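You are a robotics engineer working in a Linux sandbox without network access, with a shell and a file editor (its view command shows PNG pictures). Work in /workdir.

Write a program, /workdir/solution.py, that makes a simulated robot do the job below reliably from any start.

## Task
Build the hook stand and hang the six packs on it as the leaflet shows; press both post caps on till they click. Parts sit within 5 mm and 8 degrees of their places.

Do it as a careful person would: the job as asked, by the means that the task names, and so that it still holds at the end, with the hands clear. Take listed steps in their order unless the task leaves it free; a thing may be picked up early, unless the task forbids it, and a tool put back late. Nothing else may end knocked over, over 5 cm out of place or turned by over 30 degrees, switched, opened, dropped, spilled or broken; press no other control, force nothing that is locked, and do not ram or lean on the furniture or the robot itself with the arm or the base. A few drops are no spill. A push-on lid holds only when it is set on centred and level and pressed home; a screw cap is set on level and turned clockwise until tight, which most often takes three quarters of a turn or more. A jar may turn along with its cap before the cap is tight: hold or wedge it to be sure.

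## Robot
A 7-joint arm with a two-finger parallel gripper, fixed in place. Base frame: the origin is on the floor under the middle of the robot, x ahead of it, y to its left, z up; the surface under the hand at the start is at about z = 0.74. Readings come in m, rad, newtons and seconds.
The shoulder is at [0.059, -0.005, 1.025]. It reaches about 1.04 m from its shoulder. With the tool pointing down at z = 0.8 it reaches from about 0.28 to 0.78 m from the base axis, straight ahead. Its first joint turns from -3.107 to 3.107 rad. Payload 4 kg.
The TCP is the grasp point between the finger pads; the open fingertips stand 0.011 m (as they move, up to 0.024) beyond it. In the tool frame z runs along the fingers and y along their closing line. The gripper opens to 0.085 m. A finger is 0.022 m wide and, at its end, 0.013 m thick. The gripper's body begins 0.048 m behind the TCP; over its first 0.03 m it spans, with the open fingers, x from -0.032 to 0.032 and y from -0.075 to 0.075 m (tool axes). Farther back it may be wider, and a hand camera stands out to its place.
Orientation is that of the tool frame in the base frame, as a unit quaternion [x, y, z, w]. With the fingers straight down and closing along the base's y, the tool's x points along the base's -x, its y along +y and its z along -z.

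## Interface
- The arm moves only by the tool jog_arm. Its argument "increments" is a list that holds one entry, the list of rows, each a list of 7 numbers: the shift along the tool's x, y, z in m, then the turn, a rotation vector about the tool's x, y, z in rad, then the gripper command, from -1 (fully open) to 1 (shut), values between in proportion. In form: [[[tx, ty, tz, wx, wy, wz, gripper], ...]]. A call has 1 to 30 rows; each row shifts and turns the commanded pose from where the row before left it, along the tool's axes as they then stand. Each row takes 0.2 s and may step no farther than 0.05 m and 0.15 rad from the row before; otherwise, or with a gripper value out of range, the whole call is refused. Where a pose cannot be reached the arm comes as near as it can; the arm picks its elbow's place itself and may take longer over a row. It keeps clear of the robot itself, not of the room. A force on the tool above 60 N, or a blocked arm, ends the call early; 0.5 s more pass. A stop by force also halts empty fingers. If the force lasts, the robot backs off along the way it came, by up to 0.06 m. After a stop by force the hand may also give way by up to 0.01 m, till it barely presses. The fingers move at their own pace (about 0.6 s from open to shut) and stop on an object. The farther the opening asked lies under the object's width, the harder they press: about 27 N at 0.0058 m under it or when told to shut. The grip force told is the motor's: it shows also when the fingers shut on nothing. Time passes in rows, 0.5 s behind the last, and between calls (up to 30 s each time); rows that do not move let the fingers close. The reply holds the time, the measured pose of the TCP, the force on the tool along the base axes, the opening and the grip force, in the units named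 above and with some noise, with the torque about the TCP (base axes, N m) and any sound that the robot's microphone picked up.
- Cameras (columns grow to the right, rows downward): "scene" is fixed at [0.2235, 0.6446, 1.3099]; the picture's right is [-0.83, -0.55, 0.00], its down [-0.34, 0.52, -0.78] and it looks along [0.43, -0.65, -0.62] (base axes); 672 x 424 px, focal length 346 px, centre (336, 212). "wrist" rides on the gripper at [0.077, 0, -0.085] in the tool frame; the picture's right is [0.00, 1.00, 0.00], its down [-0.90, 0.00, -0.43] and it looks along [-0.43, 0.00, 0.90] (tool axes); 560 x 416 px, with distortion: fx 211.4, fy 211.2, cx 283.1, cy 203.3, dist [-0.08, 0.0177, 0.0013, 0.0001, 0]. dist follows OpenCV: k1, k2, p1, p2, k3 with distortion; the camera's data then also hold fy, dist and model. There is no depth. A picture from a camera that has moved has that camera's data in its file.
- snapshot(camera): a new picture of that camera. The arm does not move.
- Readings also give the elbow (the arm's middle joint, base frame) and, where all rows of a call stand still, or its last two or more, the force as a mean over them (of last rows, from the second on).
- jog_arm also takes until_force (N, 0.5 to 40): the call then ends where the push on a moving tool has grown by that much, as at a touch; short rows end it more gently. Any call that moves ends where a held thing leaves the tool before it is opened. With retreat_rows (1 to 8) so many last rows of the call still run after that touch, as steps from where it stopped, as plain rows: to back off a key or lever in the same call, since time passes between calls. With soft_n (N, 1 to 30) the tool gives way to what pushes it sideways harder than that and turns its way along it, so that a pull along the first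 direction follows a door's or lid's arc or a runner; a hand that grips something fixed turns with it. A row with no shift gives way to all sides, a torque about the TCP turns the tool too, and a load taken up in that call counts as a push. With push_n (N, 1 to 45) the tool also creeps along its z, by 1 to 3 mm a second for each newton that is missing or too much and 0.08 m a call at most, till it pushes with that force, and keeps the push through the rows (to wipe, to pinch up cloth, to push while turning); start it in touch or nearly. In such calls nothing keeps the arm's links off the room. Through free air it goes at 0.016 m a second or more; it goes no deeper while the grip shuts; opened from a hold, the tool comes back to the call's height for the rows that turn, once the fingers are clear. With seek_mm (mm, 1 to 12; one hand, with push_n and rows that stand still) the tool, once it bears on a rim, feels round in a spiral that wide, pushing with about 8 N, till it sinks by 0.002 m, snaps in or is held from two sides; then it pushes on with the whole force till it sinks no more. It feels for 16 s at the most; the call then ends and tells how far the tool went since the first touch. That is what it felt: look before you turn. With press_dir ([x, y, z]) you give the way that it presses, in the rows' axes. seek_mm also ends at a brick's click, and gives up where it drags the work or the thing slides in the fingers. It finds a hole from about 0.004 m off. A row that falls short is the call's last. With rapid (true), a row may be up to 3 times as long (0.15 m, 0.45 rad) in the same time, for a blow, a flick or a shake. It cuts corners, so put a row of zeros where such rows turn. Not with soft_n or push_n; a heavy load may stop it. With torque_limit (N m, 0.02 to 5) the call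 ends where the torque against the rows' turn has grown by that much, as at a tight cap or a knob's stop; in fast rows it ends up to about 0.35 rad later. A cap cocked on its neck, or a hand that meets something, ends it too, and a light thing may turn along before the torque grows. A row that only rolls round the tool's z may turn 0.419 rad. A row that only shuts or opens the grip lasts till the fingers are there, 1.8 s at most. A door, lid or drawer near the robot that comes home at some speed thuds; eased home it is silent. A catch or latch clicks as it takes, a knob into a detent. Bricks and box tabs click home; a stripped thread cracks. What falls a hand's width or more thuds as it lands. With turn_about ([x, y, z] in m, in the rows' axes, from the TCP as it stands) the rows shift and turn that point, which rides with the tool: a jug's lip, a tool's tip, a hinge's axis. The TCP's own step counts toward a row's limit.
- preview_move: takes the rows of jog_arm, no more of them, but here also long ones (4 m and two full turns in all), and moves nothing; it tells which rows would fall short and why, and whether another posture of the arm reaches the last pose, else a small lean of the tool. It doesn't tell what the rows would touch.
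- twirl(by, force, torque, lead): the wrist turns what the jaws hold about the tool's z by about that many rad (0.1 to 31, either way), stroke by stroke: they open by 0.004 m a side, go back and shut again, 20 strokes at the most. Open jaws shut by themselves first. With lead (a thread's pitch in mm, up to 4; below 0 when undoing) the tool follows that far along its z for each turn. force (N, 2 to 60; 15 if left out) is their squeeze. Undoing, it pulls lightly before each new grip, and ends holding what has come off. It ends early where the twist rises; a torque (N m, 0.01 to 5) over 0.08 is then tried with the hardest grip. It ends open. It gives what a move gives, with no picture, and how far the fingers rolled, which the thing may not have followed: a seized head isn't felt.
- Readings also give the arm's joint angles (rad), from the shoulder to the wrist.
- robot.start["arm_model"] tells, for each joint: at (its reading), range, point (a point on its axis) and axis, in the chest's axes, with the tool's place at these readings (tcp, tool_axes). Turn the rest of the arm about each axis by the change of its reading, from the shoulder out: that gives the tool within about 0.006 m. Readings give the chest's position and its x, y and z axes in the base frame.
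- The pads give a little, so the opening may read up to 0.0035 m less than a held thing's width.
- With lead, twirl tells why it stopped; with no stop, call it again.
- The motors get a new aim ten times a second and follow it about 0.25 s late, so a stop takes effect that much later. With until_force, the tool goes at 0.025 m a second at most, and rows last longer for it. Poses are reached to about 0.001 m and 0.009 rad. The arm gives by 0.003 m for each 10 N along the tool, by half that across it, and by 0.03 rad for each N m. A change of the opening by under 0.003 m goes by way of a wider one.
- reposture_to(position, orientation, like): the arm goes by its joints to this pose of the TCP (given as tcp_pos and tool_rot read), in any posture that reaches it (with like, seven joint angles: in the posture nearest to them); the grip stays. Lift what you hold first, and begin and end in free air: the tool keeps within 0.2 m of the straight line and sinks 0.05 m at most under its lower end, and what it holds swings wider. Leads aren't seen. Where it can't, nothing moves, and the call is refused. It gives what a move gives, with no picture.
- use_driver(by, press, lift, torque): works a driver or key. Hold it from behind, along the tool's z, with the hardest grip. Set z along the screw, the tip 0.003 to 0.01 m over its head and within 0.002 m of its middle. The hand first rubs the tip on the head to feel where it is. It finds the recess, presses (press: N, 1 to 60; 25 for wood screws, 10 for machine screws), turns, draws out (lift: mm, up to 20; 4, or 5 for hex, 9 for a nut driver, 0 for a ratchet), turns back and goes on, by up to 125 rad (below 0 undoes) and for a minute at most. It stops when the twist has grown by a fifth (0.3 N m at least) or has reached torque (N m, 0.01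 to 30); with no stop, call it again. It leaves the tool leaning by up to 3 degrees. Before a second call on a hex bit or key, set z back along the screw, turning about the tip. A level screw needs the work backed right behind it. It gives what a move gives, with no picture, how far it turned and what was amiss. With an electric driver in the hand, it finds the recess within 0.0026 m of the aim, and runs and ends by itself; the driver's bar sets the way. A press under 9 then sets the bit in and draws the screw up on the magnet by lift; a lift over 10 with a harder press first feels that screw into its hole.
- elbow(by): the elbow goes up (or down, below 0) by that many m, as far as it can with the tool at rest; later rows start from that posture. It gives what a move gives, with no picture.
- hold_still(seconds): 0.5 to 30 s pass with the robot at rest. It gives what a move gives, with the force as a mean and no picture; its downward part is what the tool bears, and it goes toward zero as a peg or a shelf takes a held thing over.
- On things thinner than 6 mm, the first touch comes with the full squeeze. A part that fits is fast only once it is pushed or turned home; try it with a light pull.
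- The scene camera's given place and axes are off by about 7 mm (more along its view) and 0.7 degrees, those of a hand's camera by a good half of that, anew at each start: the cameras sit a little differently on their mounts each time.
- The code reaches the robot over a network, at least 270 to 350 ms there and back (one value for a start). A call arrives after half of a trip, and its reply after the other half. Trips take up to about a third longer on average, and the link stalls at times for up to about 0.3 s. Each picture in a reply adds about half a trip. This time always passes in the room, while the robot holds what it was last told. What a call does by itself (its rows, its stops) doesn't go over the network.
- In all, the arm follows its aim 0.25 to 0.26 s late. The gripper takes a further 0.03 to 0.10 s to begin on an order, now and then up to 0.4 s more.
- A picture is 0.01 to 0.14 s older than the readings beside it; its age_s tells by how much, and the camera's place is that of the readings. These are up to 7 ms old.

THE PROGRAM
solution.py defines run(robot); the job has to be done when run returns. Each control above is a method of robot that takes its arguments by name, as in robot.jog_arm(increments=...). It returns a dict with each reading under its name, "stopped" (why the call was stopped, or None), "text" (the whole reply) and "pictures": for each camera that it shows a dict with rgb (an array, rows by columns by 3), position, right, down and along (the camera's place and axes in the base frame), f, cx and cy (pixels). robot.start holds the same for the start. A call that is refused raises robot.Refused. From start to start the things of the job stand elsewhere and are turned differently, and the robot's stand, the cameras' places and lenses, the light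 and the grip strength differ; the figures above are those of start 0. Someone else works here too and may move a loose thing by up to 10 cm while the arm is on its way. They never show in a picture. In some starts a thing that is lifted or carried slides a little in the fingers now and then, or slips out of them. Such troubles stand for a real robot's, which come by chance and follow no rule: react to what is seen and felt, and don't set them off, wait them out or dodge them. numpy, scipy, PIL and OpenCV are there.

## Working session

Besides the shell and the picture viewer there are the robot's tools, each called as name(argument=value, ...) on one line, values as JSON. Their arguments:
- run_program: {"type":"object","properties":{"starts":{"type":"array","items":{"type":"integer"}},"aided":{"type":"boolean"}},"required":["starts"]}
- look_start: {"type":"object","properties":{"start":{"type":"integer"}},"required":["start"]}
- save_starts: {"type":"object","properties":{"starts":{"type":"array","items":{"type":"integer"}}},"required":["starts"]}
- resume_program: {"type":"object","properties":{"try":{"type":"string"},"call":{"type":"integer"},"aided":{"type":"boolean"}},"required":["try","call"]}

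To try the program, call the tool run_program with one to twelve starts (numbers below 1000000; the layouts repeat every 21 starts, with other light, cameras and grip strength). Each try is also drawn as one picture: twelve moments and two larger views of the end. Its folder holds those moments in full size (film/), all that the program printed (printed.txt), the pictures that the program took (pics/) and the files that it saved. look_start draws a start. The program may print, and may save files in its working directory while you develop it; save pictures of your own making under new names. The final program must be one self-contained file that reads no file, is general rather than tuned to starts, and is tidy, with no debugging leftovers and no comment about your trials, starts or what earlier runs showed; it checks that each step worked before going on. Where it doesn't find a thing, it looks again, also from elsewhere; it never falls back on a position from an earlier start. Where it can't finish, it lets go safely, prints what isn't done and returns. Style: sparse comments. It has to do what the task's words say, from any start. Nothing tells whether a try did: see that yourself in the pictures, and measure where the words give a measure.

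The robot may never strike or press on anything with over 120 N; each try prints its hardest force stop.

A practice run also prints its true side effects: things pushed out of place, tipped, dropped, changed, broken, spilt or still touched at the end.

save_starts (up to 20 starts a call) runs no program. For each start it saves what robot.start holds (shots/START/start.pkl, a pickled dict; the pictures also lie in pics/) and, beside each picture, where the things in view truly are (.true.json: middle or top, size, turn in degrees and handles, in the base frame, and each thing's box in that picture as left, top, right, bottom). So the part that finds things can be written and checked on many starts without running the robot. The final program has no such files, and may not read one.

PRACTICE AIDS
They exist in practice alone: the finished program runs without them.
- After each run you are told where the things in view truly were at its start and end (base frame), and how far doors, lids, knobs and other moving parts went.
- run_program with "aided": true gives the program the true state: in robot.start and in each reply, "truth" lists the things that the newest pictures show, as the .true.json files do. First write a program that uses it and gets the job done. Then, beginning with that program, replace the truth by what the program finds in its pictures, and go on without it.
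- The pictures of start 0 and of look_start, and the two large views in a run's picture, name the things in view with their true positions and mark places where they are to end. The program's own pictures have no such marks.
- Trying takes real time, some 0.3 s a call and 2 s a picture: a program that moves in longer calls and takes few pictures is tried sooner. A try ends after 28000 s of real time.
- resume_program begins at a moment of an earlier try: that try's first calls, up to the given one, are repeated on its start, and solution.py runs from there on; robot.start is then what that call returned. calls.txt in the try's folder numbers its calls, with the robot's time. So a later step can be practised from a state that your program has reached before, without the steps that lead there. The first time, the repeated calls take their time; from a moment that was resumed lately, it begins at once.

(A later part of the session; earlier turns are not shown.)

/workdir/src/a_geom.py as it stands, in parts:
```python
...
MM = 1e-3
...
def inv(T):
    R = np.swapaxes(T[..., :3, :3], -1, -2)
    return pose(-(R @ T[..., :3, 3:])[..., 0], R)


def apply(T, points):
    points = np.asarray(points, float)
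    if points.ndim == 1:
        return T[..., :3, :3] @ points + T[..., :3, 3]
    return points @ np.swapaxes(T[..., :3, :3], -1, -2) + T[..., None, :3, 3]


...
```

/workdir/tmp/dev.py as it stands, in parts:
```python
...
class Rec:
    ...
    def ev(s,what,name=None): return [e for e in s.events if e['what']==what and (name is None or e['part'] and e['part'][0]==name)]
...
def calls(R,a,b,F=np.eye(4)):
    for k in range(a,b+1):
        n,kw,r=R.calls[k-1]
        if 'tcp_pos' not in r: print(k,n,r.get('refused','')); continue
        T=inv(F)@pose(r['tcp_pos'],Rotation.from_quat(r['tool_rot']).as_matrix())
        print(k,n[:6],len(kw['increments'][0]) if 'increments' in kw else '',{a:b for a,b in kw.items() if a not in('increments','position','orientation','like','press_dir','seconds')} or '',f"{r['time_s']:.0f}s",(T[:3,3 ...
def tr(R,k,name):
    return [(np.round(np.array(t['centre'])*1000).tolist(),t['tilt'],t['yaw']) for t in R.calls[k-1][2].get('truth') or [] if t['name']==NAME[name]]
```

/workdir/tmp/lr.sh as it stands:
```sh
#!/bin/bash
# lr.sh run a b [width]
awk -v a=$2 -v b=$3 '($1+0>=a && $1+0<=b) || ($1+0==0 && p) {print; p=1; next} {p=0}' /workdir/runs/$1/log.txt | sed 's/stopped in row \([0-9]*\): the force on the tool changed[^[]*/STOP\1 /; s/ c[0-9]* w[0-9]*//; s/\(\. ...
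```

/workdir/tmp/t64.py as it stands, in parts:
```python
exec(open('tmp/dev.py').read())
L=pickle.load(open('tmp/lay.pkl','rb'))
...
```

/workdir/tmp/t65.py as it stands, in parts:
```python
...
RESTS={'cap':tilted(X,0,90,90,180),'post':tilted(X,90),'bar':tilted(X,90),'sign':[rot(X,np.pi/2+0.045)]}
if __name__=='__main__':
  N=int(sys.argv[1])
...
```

run_program(starts=[105,106,109,110,114,115,119,122,123,118], aided=true)

```text
start 105: the program ran to its end; ended at 2426 s after 992 calls; force stops 0; side effects: none; picture: runs/016_start105/film.png
truly, at the start (base frame, m): hook stand base middle [0.509, 0.039, 0.763], turned 177.0 degrees; notched bar middle [0.465, -0.153, 0.763], turned -1.0 degrees; stand post middle [0.502, -0.286, 0.845], turned -91.0 degrees; stand post middle [0.582, -0.288, 0.845], turned -91.0 degrees; display hook middle [0.726, 0.488, 0.758], turned 107.0 degrees; rim block pack middle [0.685, 0.266, 0.78], turned 92.0 degrees; rim block pack middle [0.418, 0.171, 0.789], turned 119.0 degrees; display hook middle [0.495, 0.479, 0.765], turned -158.0 degrees; drain powder pack middle [0.559, 0.205, 0.789], turned 77.0 degrees; drain powder pack middle [0.496, 0.189, 0.789], turned -137.0 degrees; display hook middle [0.534, 0.321, 0.766], turned -112.0 degrees; camphor tablet pack middle [0.349, 0.203, 0.789], turned 110.0 degrees; camphor tablet pack middle [0.76, 0.315, 0.789], turned -140.0 degrees; header sign middle [0.463, -0.218, 0.801], turned -1.0 degrees; post cap middle [0.614, -0.306, 0.758], turned 6.0 degrees; post cap middle [0.385, -0.079, 0.75], turned 172.0 degrees
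truly, at the end (base frame, m): hook stand base middle [0.509, 0.039, 0.763], turned 177.0 degrees; notched bar middle [0.508, 0.004, 0.912], turned -2.0 degrees; stand post middle [0.635, -0.004, 0.845], turned -31.0 degrees; stand post middle [0.38, 0.007, 0.845], turned -107.0 degrees; display hook middle [0.43, 0.055, 0.916], turned 178.0 degrees; rim block pack middle [0.588, 0.03, 0.865], turned -2.0 degrees; rim block pack middle [0.589, 0.064, 0.863], turned -2.0 degrees; display hook middle [0.589, 0.049, 0.916], turned 178.0 degrees; drain powder pack middle [0.511, 0.067, 0.863], turned -2.0 degrees; drain powder pack middle [0.509, 0.035, 0.865], turned 178.0 degrees; display hook middle [0.51, 0.052, 0.916], turned 178.0 degrees; camphor tablet pack middle [0.43, 0.038, 0.865], turned 178.0 degrees; camphor tablet pack middle [0.431, 0.07, 0.863], turned 178.0 degrees; header sign middle [0.508, 0.007, 0.948], turned -2.0 degrees; post cap middle [0.636, 0.0, 0.941], turned 54.0 degrees; post cap middle [0.38, 0.009, 0.941], turned 169.0 degrees

start 106: the program ran to its end; ended at 3598 s after 1582 calls; force stops 0; side effects: none; picture: runs/016_start106/film.png
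truly, at the start (base frame, m): hook stand base middle [0.52, 0.111, 0.763], turned -93.0 degrees; notched bar middle [0.494, -0.103, 0.763], turned -3.0 degrees; stand post middle [0.526, -0.237, 0.845], turned -93.0 degrees; stand post middle [0.606, -0.242, 0.845], turned -93.0 degrees; display hook middle [0.271, 0.396, 0.746], turned -99.0 degrees; rim block pack middle [0.452, 0.296, 0.789], turned 180.0 degrees; rim block pack middle [0.461, 0.47, 0.797], turned 96.0 degrees; display hook middle [0.631, 0.268, 0.761], turned -176.0 degrees; drain powder pack middle [0.33, 0.086, 0.789], turned -111.0 degrees; drain powder pack middle [0.333, 0.195, 0.789], turned 154.0 degrees; display hook middle [0.636, 0.553, 0.761], turned 110.0 degrees; camphor tablet pack middle [0.42, 0.576, 0.789], turned -24.0 degrees; camphor tablet pack middle [0.306, 0.556, 0.789], turned 80.0 degrees; header sign middle [0.49, -0.168, 0.801], turned -3.0 degrees; post cap middle [0.39, 0.019, 0.75], turned 179.0 degrees; post cap middle [0.346, -0.32, 0.75], turned 168.0 degrees
truly, at the end (base frame, m): hook stand base middle [0.52, 0.111, 0.763], turned -93.0 degrees; notched bar middle [0.555, 0.109, 0.912], turned -93.0 degrees; stand post middle [0.564, 0.237, 0.845], turned -5.0 degrees; stand post middle [0.551, -0.019, 0.845], turned -53.0 degrees; display hook middle [0.511, 0.191, 0.916], turned -93.0 degrees; rim block pack middle [0.496, 0.191, 0.863], turned 87.0 degrees; rim block pack middle [0.529, 0.19, 0.865], turned 87.0 degrees; display hook middle [0.507, 0.111, 0.916], turned -93.0 degrees; drain powder pack middle [0.526, 0.11, 0.865], turned -93.0 degrees; drain powder pack middle [0.492, 0.112, 0.863], turned -93.0 degrees; display hook middle [0.503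, 0.032, 0.916], turned -93.0 degrees; camphor tablet pack middle [0.488, 0.033, 0.863], turned 87.0 degrees; camphor tablet pack middle [0.523, 0.032, 0.865], turned 88.0 degrees; header sign middle [0.553, 0.11, 0.948], turned 87.0 degrees; post cap middle [0.549, -0.019, 0.941], turned -140.0 degrees; post cap middle [0.561, 0.237, 0.941], turned -86.0 degrees

start 109: the program ran to its end; ended at 5111 s after 1884 calls; force stops 0; side effects: none; picture: runs/016_start109/film.png
truly, at the start (base frame, m): hook stand base middle [0.53, 0.125, 0.763], turned -90.0 degrees; notched bar middle [0.494, -0.101, 0.763], turned 1.0 degrees; stand post middle [0.536, -0.232, 0.845], turned -89.0 degrees; stand post middle [0.616, -0.232, 0.845], turned -89.0 degrees; display hook middle [0.521, 0.355, 0.766], turned -99.0 degrees; rim block pack middle [0.479, 0.54, 0.797], turned 32.0 degrees; rim block pack middle [0.633, 0.541, 0.797], turned -99.0 degrees; display hook middle [0.461, 0.449, 0.766], turned 175.0 degrees; drain powder pack middle [0.305, 0.357, 0.794], turned -180.0 degrees; drain powder pack middle [0.741, 0.43, 0.789], turned -88.0 degrees; display hook middle [0.627, 0.177, 0.758], turned 0.0 degrees; camphor tablet pack middle [0.364, 0.241, 0.789], turned 17.0 degrees; camphor tablet pack middle [0.343, 0.574, 0.789], turned 176.0 degrees; header sign middle [0.495, -0.166, 0.801], turned 1.0 degrees; post cap middle [0.389, 0.117, 0.75], turned 109.0 degrees; post cap middle [0.418, -0.012, 0.75], turned 9.0 degrees
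truly, at the end (base frame, m): hook stand base middle [0.667, 0.151, 0.763], turned -84.0 degrees; notched bar middle [0.457, -0.164, 0.763], turned -20.0 degrees; stand post middle [0.693, 0.282, 0.845], turned -84.0 degrees; stand post middle [0.52, -0.336, 0.845], turned -114.0 degrees; display hook middle [0.526, 0.43, 0.766], turned -79.0 degrees; rim block pack middle [0.416, 0.624, 0.78], turned 12.0 degrees; rim block pack middle [0.673, 0.585, 0.75], turned -98.0 degrees; display hook middle [0.44, 0.502, 0.766], turned -165.0 degrees; drain powder pack middle [0.303, 0.361, 0.793], turned -174.0 degrees; drain powder pack middle [0.741, 0.43, 0.789], turned -88.0 degrees; display hook middle [0.541, -0.25, 0.766], turned 30.0 degrees; camphor tablet pack middle [0.364, 0.241, 0.789], turned 17.0 degrees; camphor tablet pack middle [0.341, 0.584, 0.789], turned -167.0 degrees; header sign middle [0.434, -0.225, 0.801], turned -20.0 degrees; post cap middle [0.389, 0.117, 0.75], turned 109.0 degrees; post cap middle [0.418, -0.012, 0.75], turned 9.0 degrees
Stopped: there is no room for the hand. Not done: a post, a post, the notched bar, a post cap, a post cap, a hook, a hook, a hook, the rear blue pack, the rear orange pack, the rear green pack, the front blue pack, the front orange pack, the front green pack, the header sign

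start 110: the program ran to its end; ended at 2068 s after 904 calls; force stops 0; side effects: none; picture: runs/016_start110/film.png
truly, at the start (base frame, m): hook stand base middle [0.328, 0.421, 0.763], turned -137.0 degrees; notched bar middle [0.461, 0.368, 0.755], turned 51.0 degrees; stand post middle [0.631, 0.218, 0.845], turned -51.0 degrees; stand post middle [0.693, 0.269, 0.845], turned -51.0 degrees; display hook middle [0.132, 0.865, 0.758], turned 135.0 degrees; rim block pack middle [0.192, 0.499, 0.789], turned -144.0 degrees; rim block pack middle [0.179, 0.636, 0.797], turned -6.0 degrees; display hook middle [0.467, 0.587, 0.758], turned 76.0 degrees; drain powder pack middle [0.244, 0.552, 0.789], turned 28.0 degrees; drain powder pack middle [0.324, 0.864, 0.789], turned 106.0 degrees; display hook middle [0.109, 0.702, 0.766], turned 27.0 degrees; camphor tablet pack middle [0.127, 0.465, 0.789], turned 25.0 degrees; camphor tablet pack middle [0.212, 0.69, 0.797], turned -61.0 degrees; header sign middle [0.558, 0.245, 0.801], turned 39.0 degrees; post cap middle [0.634, 0.4, 0.758], turned 164.0 degrees; post cap middle [0.491, 0.28, 0.758], turned -10.0 degrees
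truly, at the end (base frame, m): hook stand base middle [0.328, 0.421, 0.763], turned -137.0 degrees; notched bar middle [0.353, 0.395, 0.912], turned 43.0 degrees; stand post middle [0.447, 0.482, 0.845], turned -33.0 degrees; stand post middle [0.261, 0.306, 0.845], turned -66.0 degrees; display hook middle [0.32, 0.43, 0.916], turned -137.0 degrees; rim block pack middle [0.368, 0.497, 0.863], turned 44.0 degrees; rim block pack middle [0.391, 0.472, 0.865], turned -137.0 degrees; display hook middle [0.379, 0.485, 0.916], turned -137.0 degrees; drain powder pack middle [0.332, 0.417, 0.865], turned 43.0 degrees; drain powder pack middle [0.309, 0.441, 0.863], turned -137.0 degrees; display hook middle [0.262, 0.375, 0.916], turned -137.0 degrees; camphor tablet pack middle [0.251, 0.386, 0.863], turned 43.0 degrees; camphor tablet pack middle [0.274, 0.362, 0.865], turned 43.0 degrees; header sign middle [0.351, 0.397, 0.948], turned 43.0 degrees; post cap middle [0.26, 0.307, 0.941], turned 114.0 degrees; post cap middle [0.446, 0.483, 0.941], turned 21.0 degrees

start 114: the program ran to its end; ended at 2386 s after 1111 calls; force stops 0; side effects: none; picture: runs/016_start114/film.png
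truly, at the start (base frame, m): hook stand base middle [0.548, 0.154, 0.763], turned -91.0 degrees; notched bar middle [0.383, 0.149, 0.755], turned -110.0 degrees; stand post middle [0.511, -0.18, 0.845], turned -91.0 degrees; stand post middle [0.591, -0.182, 0.845], turned -91.0 degrees; display hook middle [0.685, 0.482, 0.758], turned -11.0 degrees; rim block pack middle [0.324, 0.331, 0.789], turned -99.0 degrees; rim block pack middle [0.539, 0.52, 0.797], turned 178.0 degrees; display hook middle [0.677, 0.634, 0.758], turned 164.0 degrees; drain powder pack middle [0.314, 0.631, 0.789], turned 132.0 degrees; drain powder pack middle [0.469, 0.471, 0.797], turned -48.0 degrees; display hook middle [0.571, 0.434, 0.766], turned 149.0 degrees; camphor tablet pack middle [0.391, 0.557, 0.797], turned -96.0 degrees; camphor tablet pack middle [0.29, 0.487, 0.789], turned 82.0 degrees; header sign middle [0.472, -0.112, 0.801], turned -1.0 degrees; post cap middle [0.735, -0.084, 0.75], turned -75.0 degrees; post cap middle [0.465, -0.172, 0.758], turned -21.0 degrees
truly, at the end (base frame, m): hook stand base middle [0.548, 0.154, 0.763], turned -91.0 degrees; notched bar middle [0.584, 0.154, 0.912], turned -92.0 degrees; stand post middle [0.589, 0.282, 0.845], turned -17.0 degrees; stand post middle [0.583, 0.026, 0.845], turned -58.0 degrees; display hook middle [0.536, 0.154, 0.916], turned -92.0 degrees; rim block pack middle [0.557, 0.234, 0.865], turned -91.0 degrees; rim block pack middle [0.524, 0.234, 0.863], turned 89.0 degrees; display hook middle [0.534, 0.075, 0.916], turned -92.0 degrees; drain powder pack middle [0.521, 0.155, 0.863], turned -92.0 degrees; drain powder pack middle [0.556, 0.154, 0.865], turned -91.0 degrees; display hook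 middle [0.538, 0.234, 0.916], turned -92.0 degrees; camphor tablet pack middle [0.52, 0.075, 0.863], turned -92.0 degrees; camphor tablet pack middle [0.55, 0.075, 0.865], turned 89.0 degrees; header sign middle [0.581, 0.154, 0.948], turned 88.0 degrees; post cap middle [0.587, 0.282, 0.941], turned -41.0 degrees; post cap middle [0.58, 0.026, 0.941], turned 20.0 degrees

start 115: the program ran to its end; ended at 1808 s after 812 calls; force stops 0; side effects: none; picture: runs/016_start115/film.png
truly, at the start (base frame, m): hook stand base middle [0.457, 0.009, 0.763], turned 95.0 degrees; notched bar middle [0.535, -0.195, 0.763], turned 0.0 degrees; stand post middle [0.575, -0.327, 0.845], turned -90.0 degrees; stand post middle [0.655, -0.327, 0.845], turned -90.0 degrees; display hook middle [0.434, 0.268, 0.761], turned -68.0 degrees; rim block pack middle [0.531, 0.374, 0.797], turned -97.0 degrees; rim block pack middle [0.646, 0.158, 0.789], turned 70.0 degrees; display hook middle [0.58, 0.319, 0.766], turned -1.0 degrees; drain powder pack middle [0.637, 0.02, 0.789], turned 113.0 degrees; drain powder pack middle [0.337, 0.303, 0.789], turned 96.0 degrees; display hook middle [0.739, 0.313, 0.758], turned -5.0 degrees; camphor tablet pack middle [0.56, 0.23, 0.797], turned 126.0 degrees; camphor tablet pack middle [0.355, 0.502, 0.789], turned -72.0 degrees; header sign middle [0.535, -0.26, 0.801], turned 0.0 degrees; post cap middle [0.651, -0.09, 0.75], turned -172.0 degrees; post cap middle [0.471, -0.401, 0.75], turned -148.0 degrees
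truly, at the end (base frame, m): hook stand base middle [0.457, 0.009, 0.763], turned 95.0 degrees; notched bar middle [0.422, 0.006, 0.912], turned 95.0 degrees; stand post middle [0.43, -0.122, 0.845], turned -129.0 degrees; stand post middle [0.409, 0.133, 0.845], turned 32.0 degrees; display hook middle [0.463, 0.088, 0.916], turned 95.0 degrees; rim block pack middle [0.459, -0.071, 0.865], turned 95.0 degrees; rim block pack middle [0.492, -0.068, 0.863], turned 96.0 degrees; display hook middle [0.476, -0.069, 0.916], turned 95.0 degrees; drain powder pack middle [0.483, 0.01, 0.863], turned 94.0 degrees; drain powder pack middle [0.45, 0.007, 0.865], turned 95.0 degrees; display hook middle [0.47, 0.009, 0.916], turned 95.0 degrees; camphor tablet pack middle [0.445, 0.087, 0.865], turned 94.0 degrees; camphor tablet pack middle [0.479, 0.09, 0.863], turned -86.0 degrees; header sign middle [0.424, 0.007, 0.948], turned 95.0 degrees; post cap middle [0.432, -0.122, 0.941], turned -176.0 degrees; post cap middle [0.412, 0.133, 0.941], turned -93.0 degrees

start 119: the program ran to its end; ended at 5412 s after 2159 calls; force stops 0; side effects: wash tray yellow was pushed out of place; wash tray red was pushed out of place; picture: runs/016_start119/film.png
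truly, at the start (base frame, m): hook stand base middle [0.555, 0.056, 0.763], turned 164.0 degrees; notched bar middle [0.529, -0.358, 0.755], turned 169.0 degrees; stand post middle [0.588, -0.275, 0.845], turned -90.0 degrees; stand post middle [0.668, -0.275, 0.845], turned -90.0 degrees; display hook middle [0.566, 0.247, 0.75], turned 32.0 degrees; rim block pack middle [0.444, 0.383, 0.797], turned 83.0 degrees; rim block pack middle [0.529, 0.352, 0.797], turned 174.0 degrees; display hook middle [0.717, 0.374, 0.762], turned -58.0 degrees; drain powder pack middle [0.396, 0.551, 0.789], turned 168.0 degrees; drain powder pack middle [0.348, 0.393, 0.789], turned -2.0 degrees; display hook middle [0.455, 0.306, 0.762], turned 82.0 degrees; camphor tablet pack middle [0.749, 0.516, 0.75], turned -69.0 degrees; camphor tablet pack middle [0.355, 0.291, 0.789], turned 98.0 degrees; header sign middle [0.548, -0.208, 0.801], turned 0.0 degrees; post cap middle [0.359, -0.12, 0.75], turned 2.0 degrees; post cap middle [0.572, -0.165, 0.758], turned 72.0 degrees
truly, at the end (base frame, m): hook stand base middle [0.505, -0.082, 0.763], turned 120.0 degrees; notched bar middle [0.524, -0.507, 0.755], turned 177.0 degrees; stand post middle [0.406, 0.009, 0.845], turned -94.0 degrees; stand post middle [0.654, -0.458, 0.845], turned -110.0 degrees; display hook middle [0.566, 0.247, 0.75], turned 32.0 degrees; rim block pack middle [0.444, 0.383, 0.797], turned 83.0 degrees; rim block pack middle [0.529, 0.352, 0.797], turned 174.0 degrees; display hook middle [0.717, 0.374, 0.762], turned -58.0 degrees; drain powder pack middle [0.396, 0.551, 0.789], turned 168.0 degrees; drain powder pack middle [0.348, 0.393, 0.789], turned -2.0 degrees; display hook middle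 [0.455, 0.306, 0.762], turned 82.0 degrees; camphor tablet pack middle [0.749, 0.516, 0.75], turned -69.0 degrees; camphor tablet pack middle [0.355, 0.291, 0.789], turned 98.0 degrees; header sign middle [0.533, -0.39, 0.801], turned -2.0 degrees; post cap middle [0.359, -0.12, 0.75], turned 2.0 degrees; post cap middle [0.558, -0.35, 0.758], turned 70.0 degrees
Stopped: a bar part is nowhere to be seen. Not done: the notched bar, a post cap, a post cap, a hook, a hook, a hook, the rear blue pack, the rear orange pack, the rear green pack, the front blue pack, the front orange pack, the front green pack, the header sign

start 122: the program ran to its end; ended at 1025 s after 468 calls; force stops 0; side effects: none; picture: runs/016_start122/film.png
truly, at the start (base frame, m): hook stand base middle [0.286, 0.402, 0.763], turned -134.0 degrees; notched bar middle [0.516, 0.24, 0.763], turned 45.0 degrees; stand post middle [0.638, 0.175, 0.845], turned -45.0 degrees; stand post middle [0.694, 0.232, 0.845], turned -45.0 degrees; display hook middle [0.112, 0.694, 0.766], turned 108.0 degrees; rim block pack middle [0.158, 0.616, 0.797], turned 98.0 degrees; rim block pack middle [0.306, 0.744, 0.781], turned 128.0 degrees; display hook middle [-0.011, 0.642, 0.758], turned 137.0 degrees; drain powder pack middle [0.213, 0.483, 0.789], turned -149.0 degrees; drain powder pack middle [0.213, 0.664, 0.797], turned -128.0 degrees; display hook middle [0.172, 0.572, 0.755], turned -93.0 degrees; camphor tablet pack middle [0.032, 0.457, 0.789], turned 171.0 degrees; camphor tablet pack middle [0.367, 0.313, 0.789], turned -106.0 degrees; header sign middle [0.562, 0.194, 0.801], turned 45.0 degrees; post cap middle [0.348, 0.176, 0.75], turned 131.0 degrees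; post cap middle [0.778, 0.256, 0.75], turned -172.0 degrees
truly, at the end (base frame, m): hook stand base middle [0.286, 0.402, 0.763], turned -134.0 degrees; notched bar middle [0.315, 0.374, 0.912], turned 46.0 degrees; stand post middle [0.404, 0.466, 0.845], turned -26.0 degrees; stand post middle [0.226, 0.283, 0.845], turned -44.0 degrees; display hook middle [0.112, 0.694, 0.766], turned 108.0 degrees; rim block pack middle [0.158, 0.616, 0.797], turned 98.0 degrees; rim block pack middle [0.306, 0.744, 0.781], turned 128.0 degrees; display hook middle [-0.011, 0.642, 0.758], turned 137.0 degrees; drain powder pack middle [0.213, 0.483, 0.789], turned -149.0 degrees; drain powder pack middle [0.213, 0.664, 0.797], turned -128.0 degrees; display hook middle [0.172, 0.572, 0.755], turned -93.0 degrees; camphor tablet pack middle [0.032, 0.457, 0.789], turned 171.0 degrees; camphor tablet pack middle [0.367, 0.313, 0.789], turned -106.0 degrees; header sign middle [0.487, 0.384, 0.788], turned 60.0 degrees; post cap middle [0.404, 0.466, 0.941], turned 105.0 degrees; post cap middle [0.565, 0.225, 0.759], turned -168.0 degrees
Stopped: the fingers did not get hold of the part. Not done: a post cap, a hook, a hook, a hook, the rear blue pack, the rear orange pack, the rear green pack, the front blue pack, the front orange pack, the front green pack, the header sign

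start 123: the program ran to its end; ended at 1744 s after 546 calls; force stops 0; side effects: hook pack blue1 on the floor; hook pack orange1 on the floor; hook pack green1 on the floor; offer fin holder was pushed out of place; picture: runs/016_start123/film.png
truly, at the start (base frame, m): hook stand base middle [0.47, 0.136, 0.763], turned -92.0 degrees; notched bar middle [0.49, -0.049, 0.755], turned 0.0 degrees; stand post middle [0.475, -0.227, 0.845], turned -90.0 degrees; stand post middle [0.555, -0.227, 0.845], turned -90.0 degrees; display hook middle [0.398, 0.524, 0.752], turned 59.0 degrees; rim block pack middle [0.727, 0.509, 0.789], turned -92.0 degrees; rim block pack middle [0.244, 0.336, 0.793], turned -22.0 degrees; display hook middle [0.386, 0.352, 0.773], turned -49.0 degrees; drain powder pack middle [0.529, 0.393, 0.797], turned -3.0 degrees; drain powder pack middle [0.342, 0.196, 0.789], turned 50.0 degrees; display hook middle [0.603, 0.164, 0.758], turned 1.0 degrees; camphor tablet pack middle [0.309, 0.606, 0.756], turned -30.0 degrees; camphor tablet pack middle [0.274, 0.239, 0.789], turned 143.0 degrees; header sign middle [0.435, -0.16, 0.801], turned 0.0 degrees; post cap middle [0.265, 0.054, 0.75], turned 77.0 degrees; post cap middle [0.483, -0.124, 0.758], turned 122.0 degrees
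truly, at the end (base frame, m): hook stand base middle [0.222, 0.305, 0.761], turned -57.0 degrees; notched bar middle [0.49, -0.049, 0.755], turned 0.0 degrees; stand post middle [0.395, -0.314, 0.837], turned -120.0 degrees; stand post middle [0.175, 0.435, 0.839], turned -28.0 degrees; display hook middle [0.302, 0.664, 0.759], turned -71.0 degrees; rim block pack middle [0.727, 0.509, 0.789], turned -92.0 degrees; display hook middle [0.218, 0.522, 0.773], turned -70.0 degrees; drain powder pack middle [0.355, 0.487, 0.797], turned -32.0 degrees; drain powder pack middle [0.27, 0.146, 0.01], turned -144.0 degrees; display hook middle [0.603, 0.164, 0.758], turned 1.0 degrees; camphor tablet pack middle [0.259, 0.747, 0.75], turned -111.0 degrees; camphor tablet pack middle [0.035, 0.265, 0.01], turned -85.0 degrees; header sign middle [0.435, -0.16, 0.801], turned 0.0 degrees; post cap middle [0.265, 0.054, 0.75], turned 77.0 degrees; post cap middle [0.483, -0.124, 0.758], turned 122.0 degrees; hook stand leaflet middle [0.744, 0.146, 0.873], turned -90.0 degrees
Stopped: no free way for the arm. Not done: a post, a post, the notched bar, a post cap, a post cap, a hook, a hook, a hook, the rear blue pack, the rear orange pack, the rear green pack, the front blue pack, the front orange pack, the front green pack, the header sign

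start 118: the program ran to its end; ended at 852 s after 324 calls; force stops 0; side effects: none; picture: runs/016_start118/film.png
truly, at the start (base frame, m): hook stand base middle [0.505, 0.18, 0.763], turned -88.0 degrees; notched bar middle [0.463, -0.022, 0.763], turned 174.0 degrees; stand post middle [0.484, -0.178, 0.845], turned -89.0 degrees; stand post middle [0.564, -0.178, 0.845], turned -89.0 degrees; display hook middle [0.288, 0.296, 0.746], turned -77.0 degrees; rim block pack middle [0.42, 0.613, 0.793], turned 134.0 degrees; rim block pack middle [0.705, 0.425, 0.789], turned -158.0 degrees; display hook middle [0.502, 0.547, 0.766], turned -113.0 degrees; drain powder pack middle [0.251, 0.451, 0.789], turned 89.0 degrees; drain powder pack middle [0.696, 0.536, 0.789], turned -50.0 degrees; display hook middle [0.283, 0.192, 0.758], turned -99.0 degrees; camphor tablet pack middle [0.525, 0.476, 0.797], turned 119.0 degrees; camphor tablet pack middle [0.365, 0.088, 0.789], turned 114.0 degrees; header sign middle [0.444, -0.112, 0.801], turned 1.0 degrees; post cap middle [0.464, -0.254, 0.75], turned -147.0 degrees; post cap middle [0.365, -0.212, 0.758], turned -154.0 degrees
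truly, at the end (base frame, m): hook stand base middle [0.505, 0.18, 0.763], turned -88.0 degrees; notched bar middle [0.463, -0.022, 0.763], turned 173.0 degrees; stand post middle [0.436, 0.555, 0.756], turned 35.0 degrees; stand post middle [0.653, -0.032, 0.748], turned 179.0 degrees; display hook middle [0.288, 0.296, 0.746], turned -77.0 degrees; rim block pack middle [0.45, 0.632, 0.786], turned 135.0 degrees; rim block pack middle [0.705, 0.425, 0.789], turned -158.0 degrees; display hook middle [0.502, 0.547, 0.766], turned -113.0 degrees; drain powder pack middle [0.251, 0.451, 0.789], turned 89.0 degrees; drain powder pack middle [0.696, 0.536, 0.789], turned -50.0 degrees; display hook middle [0.283, 0.192, 0.758], turned -99.0 degrees; camphor tablet pack middle [0.526, 0.477, 0.797], turned 116.0 degrees; camphor tablet pack middle [0.365, 0.088, 0.789], turned 114.0 degrees; header sign middle [0.444, -0.112, 0.801], turned 1.0 degrees; post cap middle [0.464, -0.254, 0.75], turned -147.0 degrees; post cap middle [0.364, -0.212, 0.758], turned -154.0 degrees
Stopped: the fingers did not get hold of the part. Not done: a post, a post, the notched bar, a post cap, a post cap, a hook, a hook, a hook, the rear blue pack, the rear orange pack, the rear green pack, the front blue pack, the front orange pack, the front green pack, the header sign
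```

```bash
cd /workdir && tail -qn1 runs/016_*/log.txt && grep -H STAGED runs/016_*/log.txt | cut -c10-90 && tmp/lr.sh 016_start123 50 260 | head -70
```

```text
988 2425s c201 w31 end MB 540 
1576 3597s c301 w44 end MB 481 
1880 5110s c1045 w70 end MB 573 
900 2067s c171 w26 end MB 477 
1105 2385s c196 w30 end MB 508 
808 1807s c143 w23 end MB 499 
322 851s c184 w14 end MB 906 
2157 5411s c871 w68 end MB 1004 
464 1024s c137 w15 end MB 554 
544 1744s c757 w33 end MB 1048 
start105/log.txt:375 863s c79 w12 STAGED pack [28.2 -257.0 299.1] 
start105/log.txt:874 2148s c184 w28 STAGED sign [-17.4 -597.2 260.1] 
start106/log.txt:148 343s c43 w5 STAGED bar [-9.6 -465.6 293.0] 
start106/log.txt:785 1812s c154 w23 STAGED pack [-94.0 -272.8 192.3] 
start106/log.txt:1093 2484s c202 w31 STAGED sign [29.5 -508.9 355.8] 
start109/log.txt:84 210s c26 w3 STAGED hook [80.6 -550.6 262.6] 
start109/log.txt:122 304s c41 w5 STAGED post [86.6 -174.6 248.3] 
start110/log.txt:248 535s c60 w8 STAGED hook [87.5 11.3 262.2] 
start110/log.txt:533 1209s c103 w16 STAGED pack [-51.2 -210.8 192.3] 
start114/log.txt:151 335s c45 w5 STAGED bar [-53.9 -287.7 190.3] 
start114/log.txt:513 1131s c102 w15 STAGED pack [-29.7 -322.3 269.4] 
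start114/log.txt:993 2163s c182 w28 STAGED sign [-20.4 -588.8 232.9] 
start115/log.txt:285 642s c64 w9 STAGED hook [192.0 32.8 112.4] 
start115/log.txt:698 1544s c129 w20 STAGED sign [13.4 -549.6 189.8] 
start118/log.txt:67 164s c31 w3 STAGED post [174.8 -418.5 301.6] 
start119/log.txt:72 186s c33 w3 STAGED post [131.7 -396.2 266.3] 
start122/log.txt:177 387s c48 w6 STAGED cap [49.3 -393.0 299.3] 
start122/log.txt:329 723s c79 w10 STAGED sign [32.5 -547.4 300.4] 
start123/log.txt:78 207s c37 w3 STAGED post [81.6 -164.7 239.4] 
50 112s sign 0.75 
50 112s blue 0.77 0.74 
50 112s green 0.78 0.69 
50 112s orange 0.77 0.76 
50 112s cap 0.90 0.84 
50 112s bar 0.78 
50 112s hook 0.58 0.55 0.35 0.24 0.23 0.21 0.17 
57 148s inspect hook 0.51 0.46  <err -2.2,-0.9,-0.1 t102/104>
57 148s survey 
57 148s site blue 0.16 0.16 
57 148s site green 0.28 0.28 
57 148s site orange 0.22 0.26 
57 148s site orange 0.07 0.07 
57 148s site cap 0.92 1.03 
57 148s site cap 0.19 0.19 
57 148s site hook 0.08 0.08 
57 148s site hook 0.07 0.07 
57 148s --- a post 
66 178s inspect post 0.56  <err -1.3,-1.1,-0.2 t0/0>
66 178s neighbour post 0.54 1.30  <err -1.3,-1.1,-0.4 t0/0>
66 178s neighbour sign 0.91 1.68  <err -1.8,-0.7,-0.1 t0/0>
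66 178s neighbour bar 0.93 0.38  <err -0.7,-0.7,-0.1 t0/0>
66 178s plan post 0.17 1 False 78 0.09 
72 193s pick post 1 0.74 [0.6 1.8] [-0.1 0.0 -0.1 0.7 1.3 3.6]  <err -1.2,-1.2,-0.3 t0/0>
75 199s grip None 16 16.10 33.30 [-0.5 -0.9 0.7] [-0.2 0.2 -0.1 -1.4 2.4 2.4] 
78 207s STAGED post [81.6 -164.7 239.4] 
79 212s TROUBLE the part left the fingers None 
88 231s candidate post 0.50 [0.4 0.2 0.7] 
96 257s inspect post 0.07 0.06  <err -101.2,-106.2,-90.4 t90/0>
96 257s candidate post 0.45 [0.2 0.1 0.7] 
103 274s inspect post 0.00 0.29  <err -103.3,-89.7,-80.1 t92/0>
110 289s candidate post 0.40 [0.2 0.1 0.7] 
116 305s inspect post 0.00 0.00  <err -147.4,-63.0,-79.4 t97/0>
116 305s candidate post 0.27 [0.4 0.0 0.7] 
124 322s inspect post 0.07 0.23  <err -106.2,-145.0,-89.5 t90/0>
131 338s candidate post 0.40 [0.3 0.5 0.7] 
137 356s inspect post 0.00 0.00  <err -246.5,232.6,-74.4 t93/0>
137 356s candidate post 0.31 [0.2 0.2 0.7] 
144 371s inspect post 0.00 0.00  <err -187.6,-52.1,-80.5 t98/0>
144 371s candidate post 0.24 [0.6 0.3 0.7] 
150 387s inspect post 0.26 0.23  <err 88.2,-29.6,-99.0 t89/19>
157 403s candidate post 0.27 [0.3 0.1 0.7] 
165 421s inspect post 0.16 0.00  <err -189.2,-99.8,-2.8 t2/0>
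165 421s candidate post 0.25 [0.6 -0.0 0.7] 
172 437s inspect post 0.20 0.23  <err 226.8,204.4,-7.7 t6/0>
172 437s candidate post 0.00 [0.3 -0.0 0.7] 
178 449s candidate post 0.23 [0.6 0.1 0.7] 
187 480s inspect post 0.22 0.25  <err 149.3,-174.2,4.5 t6/0>
187 480s candidate post 0.12 [0.3 0.5 0.7] 
195 496s candidate post 0.17 [0.6 -0.0 0.7] 
195 496s candidate post 0.15 [0.4 0.2 0.7] 
195 496s candidate post 0.00 [0.4 -0.0 0.7] 
196 503s !! reposture_to thud, thud None 
197 504s !! hold_still thud, thud None 
201 513s candidate post 0.31 [0.2 0.1 0.7] 
207 529s inspect post 0.00 0.12  <err 26.1,-206.8,-89.1 t90/8>
213 546s candidate post 0.28 [0.2 0.1 0.7] 
219 564s inspect post 0.30 0.24  <err 24.6,-200.9,-90.2 t91/8>
219 564s candidate post 0.21 [0.5 -0.0 0.7] 
226 581s inspect post 0.00 0.01  <err -43.6,175.5,-92.5 t92/0>
226 581s candidate post 0.00 [0.2 0.3 0.7] 
232 596s candidate post 0.15 [0.3 0.6 0.7] 
232 596s candidate post 0.14 [0.2 0.5 0.7] 
232 596s candidate post 0.04 [0.5 0.6 0.7] 
238 611s candidate post 0.07 [0.5 0.6 0.7] 
238 611s candidate post 0.04 [0.3 0.7 0.7] 
244 630s candidate post 0.27 [0.6 0.0 0.7] 
252 649s inspect post 0.28 0.28  <err 193.5,302.3,-6.3 t4/0>
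252 649s candidate post 0.26 [0.6 0.0 0.7] 
```

```bash
cd /workdir && export OMP_NUM_THREADS=1 OPENBLAS_NUM_THREADS=1; cat > tmp/t68.py <<'E'
exec(open('tmp/dev.py').read())
def hist(R,name,a=0,b=9999,F=np.eye(4)):
    last=None
    for k in R.snaps:
        if not a<=k<=b: continue
        t=[(apply(inv(F),np.array(c)*MM)*1000).round().astype(int).tolist()+[ti] for c,ti,y in tr(R,k,name)]
        new=[x for x in t if last is None or all(np.abs(np.subtract(x,y)).max()>6 for y in last)]
        if new: print('  ',name,k,new)
        last=(last or [])+new
if __name__=='__main__':
  for n in (123,119,109,118):
    R=Rec(f'016_start{n}'); e=R.ev('survey')[0]; print(n); hist(R,'post',57,420,e['tray']); hist(R,'base',0,420,e['tray'])
E
python3 tmp/t68.py | cut -c1-150 | head -70
```

```text
123
   post 57 [[41, -654, 104, 0], [121, -654, 104, 0]]
   post 84 [[82, -165, 105, 0]]
   post 147 [[130, -131, 108, 19]]
   post 150 [[133, -139, 108, 19]]
   post 154 [[89, -135, 105, 0]]
   post 198 [[-260, 10, 98, 10]]
   base 4 [[36, -291, 23, 0]]
   base 147 [[70, -264, 41, 16]]
   base 154 [[58, -265, 23, 0]]
   base 198 [[-212, -122, 21, 8]]
119
   post 60 [[53, -654, 105, 0], [133, -653, 105, 0]]
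   post 78 [[131, -396, 105, 0]]
   post 138 [[5, -505, 105, 0], [106, -713, 104, 0]]
   post 234 [[-1, -591, 105, 0], [114, -791, 104, 6]]
   post 293 [[111, -803, 104, 7]]
   post 420 [[108, -851, 104, 7]]
   base 4 [[20, -322, 23, 0]]
   base 138 [[-44, -380, 23, 0]]
   base 234 [[-30, -461, 23, 0]]
109
   post 59 [[50, -660, 104, 0], [130, -660, 104, 0]]
   post 128 [[84, -175, 105, 0]]
   post 221 [[187, -285, 105, 4], [109, -707, 104, 0]]
   post 226 [[197, -294, 105, 0], [105, -715, 104, 0]]
   post 278 [[154, -44, 105, 0]]
   post 284 [[162, -52, 105, 0]]
   base 4 [[44, -303, 23, 0]]
   base 221 [[90, -375, 24, 1]]
   base 226 [[96, -382, 23, 0]]
   base 278 [[153, -178, 23, 0]]
   base 284 [[157, -186, 23, 0]]
118
   post 57 [[48, -656, 104, 0], [128, -656, 104, 0]]
   post 73 [[213, -503, 7, 90]]
   post 107 [[106, -168, 139, 0]]
   post 137 [[19, -40, 119, 0]]
   post 145 [[18, -40, 105, 0]]
   post 202 [[0, 77, 16, 90]]
   post 229 [[10, 84, 16, 90]]
   base 4 [[70, -297, 23, 0]]
```

```bash
cd /workdir && export OMP_NUM_THREADS=1 OPENBLAS_NUM_THREADS=1; cat > tmp/t69.py <<'E'
exec(open('tmp/dev.py').read())
import re
for d in sorted(glob.glob('runs/01[56]_*')):
    L=open(d+'/log.txt').read().split('\n'); ks=[int(l.split()[0]) for i,l in enumerate(L) if 'left the fingers' in l and not any('STAGED' in x for x in L[i-3:i])]
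    if not ks or not glob.glob(d+'/rec*'): continue
    R=Rec(d[5:]); F=inv(R.ev('survey')[0]['tray'])
    for k in ks:
        g=[e for e in R.ev('pick') if e['call']<k][-1]; name=g['part'][0]; gr=[e for e in R.ev('grip') if e['call']<k][-1]
        n,kw,r=R.calls[k-1]; p=lambda x:(apply(F,x)*1000).round().astype(int).tolist()
        print(d[-3:],k,name,'from',p(gr['T'][:3,3]),'+%d'%(k-gr['call']),n[:3],'at',p(np.array(r['tcp_pos'])),'aim',p(np.array(kw['position'])) if 'position' in kw else '',f"{r['time_s']-R.calls[gr['call']-1][2]['time_s']:.0f}s",(r['stopped'] or '')[:50],r.get('heard'))
E
python3 tmp/t69.py
```

```text
108 382 hook from [213, 62, 38] +3 rep at [210, -102, 228] aim [77, -389, 356] 8s the held thing left the tool; the commanded pose i thud
112 83 post from [39, -655, 158] +7 rep at [68, -334, 387] aim [68, -334, 386] 15s  thud
112 117 post from [81, -377, 36] +1 jog at [82, -377, 69] aim  2s stopped in row 5: the held thing left the tool; th None
112 551 green from [155, -153, 83] +2 rep at [71, -328, 382] aim [68, -332, 387] 7s the held thing left the tool; the commanded pose i thud
113 116 post from [40, -655, 159] +2 rep at [-48, -612, 425] aim [-48, -613, 424] 6s  thud
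118 396 hook from [-168, -140, 34] +2 rep at [-156, -141, 156] aim [-169, -139, 199] 7s the held thing left the tool; the commanded pose i None
120 147 bar from [-157, -476, 37] +1 jog at [-157, -475, 82] aim  3s  None
120 400 hook from [-122, -461, 40] +1 jog at [-124, -461, 85] aim  3s  None
106 467 hook from [-19, -718, 40] +3 rep at [60, -523, 283] aim [67, -398, 289] 9s the held thing left the tool; the commanded pose i thud
106 1429 sign from [115, -445, 106] +2 rep at [112, -442, 269] aim [112, -442, 270] 7s the held thing left the tool; the commanded pose i None
118 285 post from [213, -555, 28] +1 jog at [212, -554, 74] aim  3s  None
122 251 cap from [-9, -542, 43] +2 rep at [-12, -377, 340] aim [-36, -347, 387] 7s the held thing left the tool; the commanded pose i thud
122 286 cap from [54, -539, 40] +2 rep at [2, -377, 338] aim [-36, -343, 387] 10s the held thing left the tool; the commanded pose i thud
```

```bash
cd /workdir && tmp/lr.sh 016_start118 66 324 125 | grep -v "candidate\|neighbour\| site" | head -75
```

```text
67 164s STAGED post [174.8 -418.5 301.6] 
68 169s TROUBLE the part left the fingers None 
83 206s inspect post 0.50 0.54  <err 1.6,-0.9,1.6 t91/90>
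83 206s review 
83 206s --- a post 
91 224s inspect post 0.46  <err 0.9,-0.1,-0.1 t0/0>
91 224s plan post 0.24 0 False 76 0.16 
97 240s pick post 0 0.61 [0.2 5.2] [0.0 0.0 0.0 0.8 -1.0 1.1]  <err 0.9,-0.1,-0.1 t0/0>
101 247s grip None 16 15.80 27.30 [0.6 0.4 -0.2] [0.4 0.1 -0.3 -2.0 -0.0 4.0] 
107 259s in hand 0.69 0.69 [0.0 -0.0 0.0 0.6 4.3 0.0]  <err 0.9,-0.4,34.8 t0/0>
107 259s stand 0.75 0.59 [0.2 -0.4 0.0 -0.0 -0.0 0.3] 
111 266s in 0 True [-0.2 1.2 -34.3 2.2 4.0 2.7] [-0.6 0.5 0.9] False 
112 284s seek None 32.81 [-2.0 -1.1 6.7] False 
117 290s in hand 0.70 0.70 [0.0 0.0 0.0 -0.5 1.1 0.0]  <err 1.8,-0.5,33.2 t0/1>
117 290s stand 0.80 0.48 [0.2 -0.2 0.0 -0.0 -0.0 0.6] 
121 298s in 0 True [-0.5 -0.7 -33.1 -0.3 -0.9 -1.3] [1.2 -1.3 0.9] False 
122 315s seek None 32.10 [0.1 2.7 9.4] False 
127 322s in hand 0.65 0.65 [0.1 -0.0 0.0 2.2 4.1 0.0]  <err 0.9,-1.2,32.6 t0/0>
127 322s stand 0.79 0.51 [0.3 -0.2 0.0 -0.0 -0.0 0.6] 
129 326s in 0 True [-0.3 -0.1 -32.0 -0.1 5.2 2.7] [-0.1 -0.2 0.2] False 
130 344s seek None 30.74 [-0.7 -3.8 6.6] False 
132 348s TROUBLE the part does not go in None 
137 355s in hand 0.68 0.68 [-0.0 0.0 0.0 -1.6 -2.0 -0.0]  <err 1.2,-0.6,31.2 t0/0>
138 358s set down STOP2 [-0.2 -0.1 31.3 -2.4 2.7 2.0] 
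141 362s review 
141 362s --- a post 
149 385s inspect post 0.32  <err 1.4,-0.9,31.9 t0/0>
149 385s plan post 0.18 1 False 76 0.08 
155 401s pick post 1 0.40 [0.6 5.6] [-0.7 -0.7 -0.0 -4.2 3.5 -6.2]  <err 1.1,-0.6,31.8 t0/0>
158 407s grip None 16 9.70 27.70 [-0.6 -0.3 -0.6] [-0.1 0.4 0.2 1.0 2.6 -1.3] 
160 410s TROUBLE the fingers did not get hold of the part None 
161 411s review 
161 411s --- a post 
170 446s inspect post 0.31  <err -0.2,-0.3,32.6 t0/0>
170 446s plan post 0.18 0 False 76 0.08 
176 474s pick post 0 0.38 [0.5 7.0] [-0.0 0.2 0.1 0.9 2.3 1.2]  <err -0.0,-0.5,32.7 t0/0>
180 481s grip None 16 9.50 28.30 [0.2 0.0 -0.3] [-0.2 0.2 -0.5 1.8 0.8 -1.4] 
182 483s TROUBLE the fingers did not get hold of the part None 
183 485s review 
183 485s --- a post 
192 518s inspect post 0.30  <err -0.1,-0.2,33.5 t0/0>
205 550s inspect post 0.00 0.00  <err -166.2,79.8,35.4 t105/90>
213 568s inspect post 0.18 0.45  <err -39.6,61.7,-2.9 t94/90>
213 568s plan post 14.85 152 True 76 0.09 
218 584s pick post 152 0.46 [1.0 13.8] [0.4 -1.2 -0.5 -3.8 -1.8 -4.2]  <err -39.2,61.4,-2.0 t94/90>
221 590s grip None 16 0.10 20.40 [-0.9 -0.7 1.7] [0.4 -0.2 0.0 0.9 -4.0 -0.6] 
223 593s TROUBLE the fingers did not get hold of the part None 
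224 594s review 
224 594s --- a post 
233 619s inspect post 0.52 0.54  <err 2.1,-2.7,3.6 t89/90>
233 619s plan post 4.45 55 False 76 0.13 
238 632s pick post 55 0.52 [0.5 6.3] [-0.3 -1.1 -0.8 -7.4 2.4 -14.9]  <err 2.1,-1.9,3.2 t88/90>
242 639s grip None 16 0.10 22.40 [0.1 0.3 4.9] [0.7 1.5 -3.0 -4.3 -2.9 -0.3] 
244 642s TROUBLE the fingers did not get hold of the part None 
245 644s review 
245 644s --- a post 
254 670s inspect post 0.37 0.54  <err 2.4,1.2,7.2 t91/90>
254 670s plan post 5.62 54 False 76 0.07 
259 685s pick post 54 0.39 [1.2 10.4] [-0.0 0.4 -0.1 -0.8 1.5 11.5]  <err 2.6,1.3,7.6 t91/90>
264 693s grip None 16 0.10 22.70 [0.3 0.3 2.2] [0.2 -0.6 -1.6 2.0 -0.4 -1.6] 
266 696s TROUBLE the fingers did not get hold of the part None 
267 698s review 
267 698s --- a post 
276 727s inspect post 0.28 0.56  <err 1.8,-4.4,2.9 t90/90>
276 727s plan post 4.79 62 False 78 0.08 
281 747s pick post 62 0.55 [1.3 12.1] [0.2 0.2 -0.6 7.2 -3.9 -43.9]  <err 1.6,-3.8,2.4 t90/90>
284 752s grip None 16 15.70 27.80 [0.1 -0.4 0.1] [0.4 0.4 -0.3 -0.1 -2.7 -0.8] 
285 755s TROUBLE the part left the fingers None 
287 758s !! reposture_to None the held thing left the tool; the commanded pose is now the measured one 
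287 758s review 
287 758s --- a post 
297 786s inspect post 0.30 0.47  <err -0.1,-0.7,6.7 t95/90>
305 805s inspect blue 0.06 0.45  <err -0.6,-0.3,-0.1 t40/36>
305 805s plan post 5.35 71 False 76 0.07 
310 831s pick post 71 0.56 [0.9 3.3] [-0.0 1.8 0.1 7.2 -1.7 75.1]  <err -0.1,-0.8,5.7 t95/90>
```

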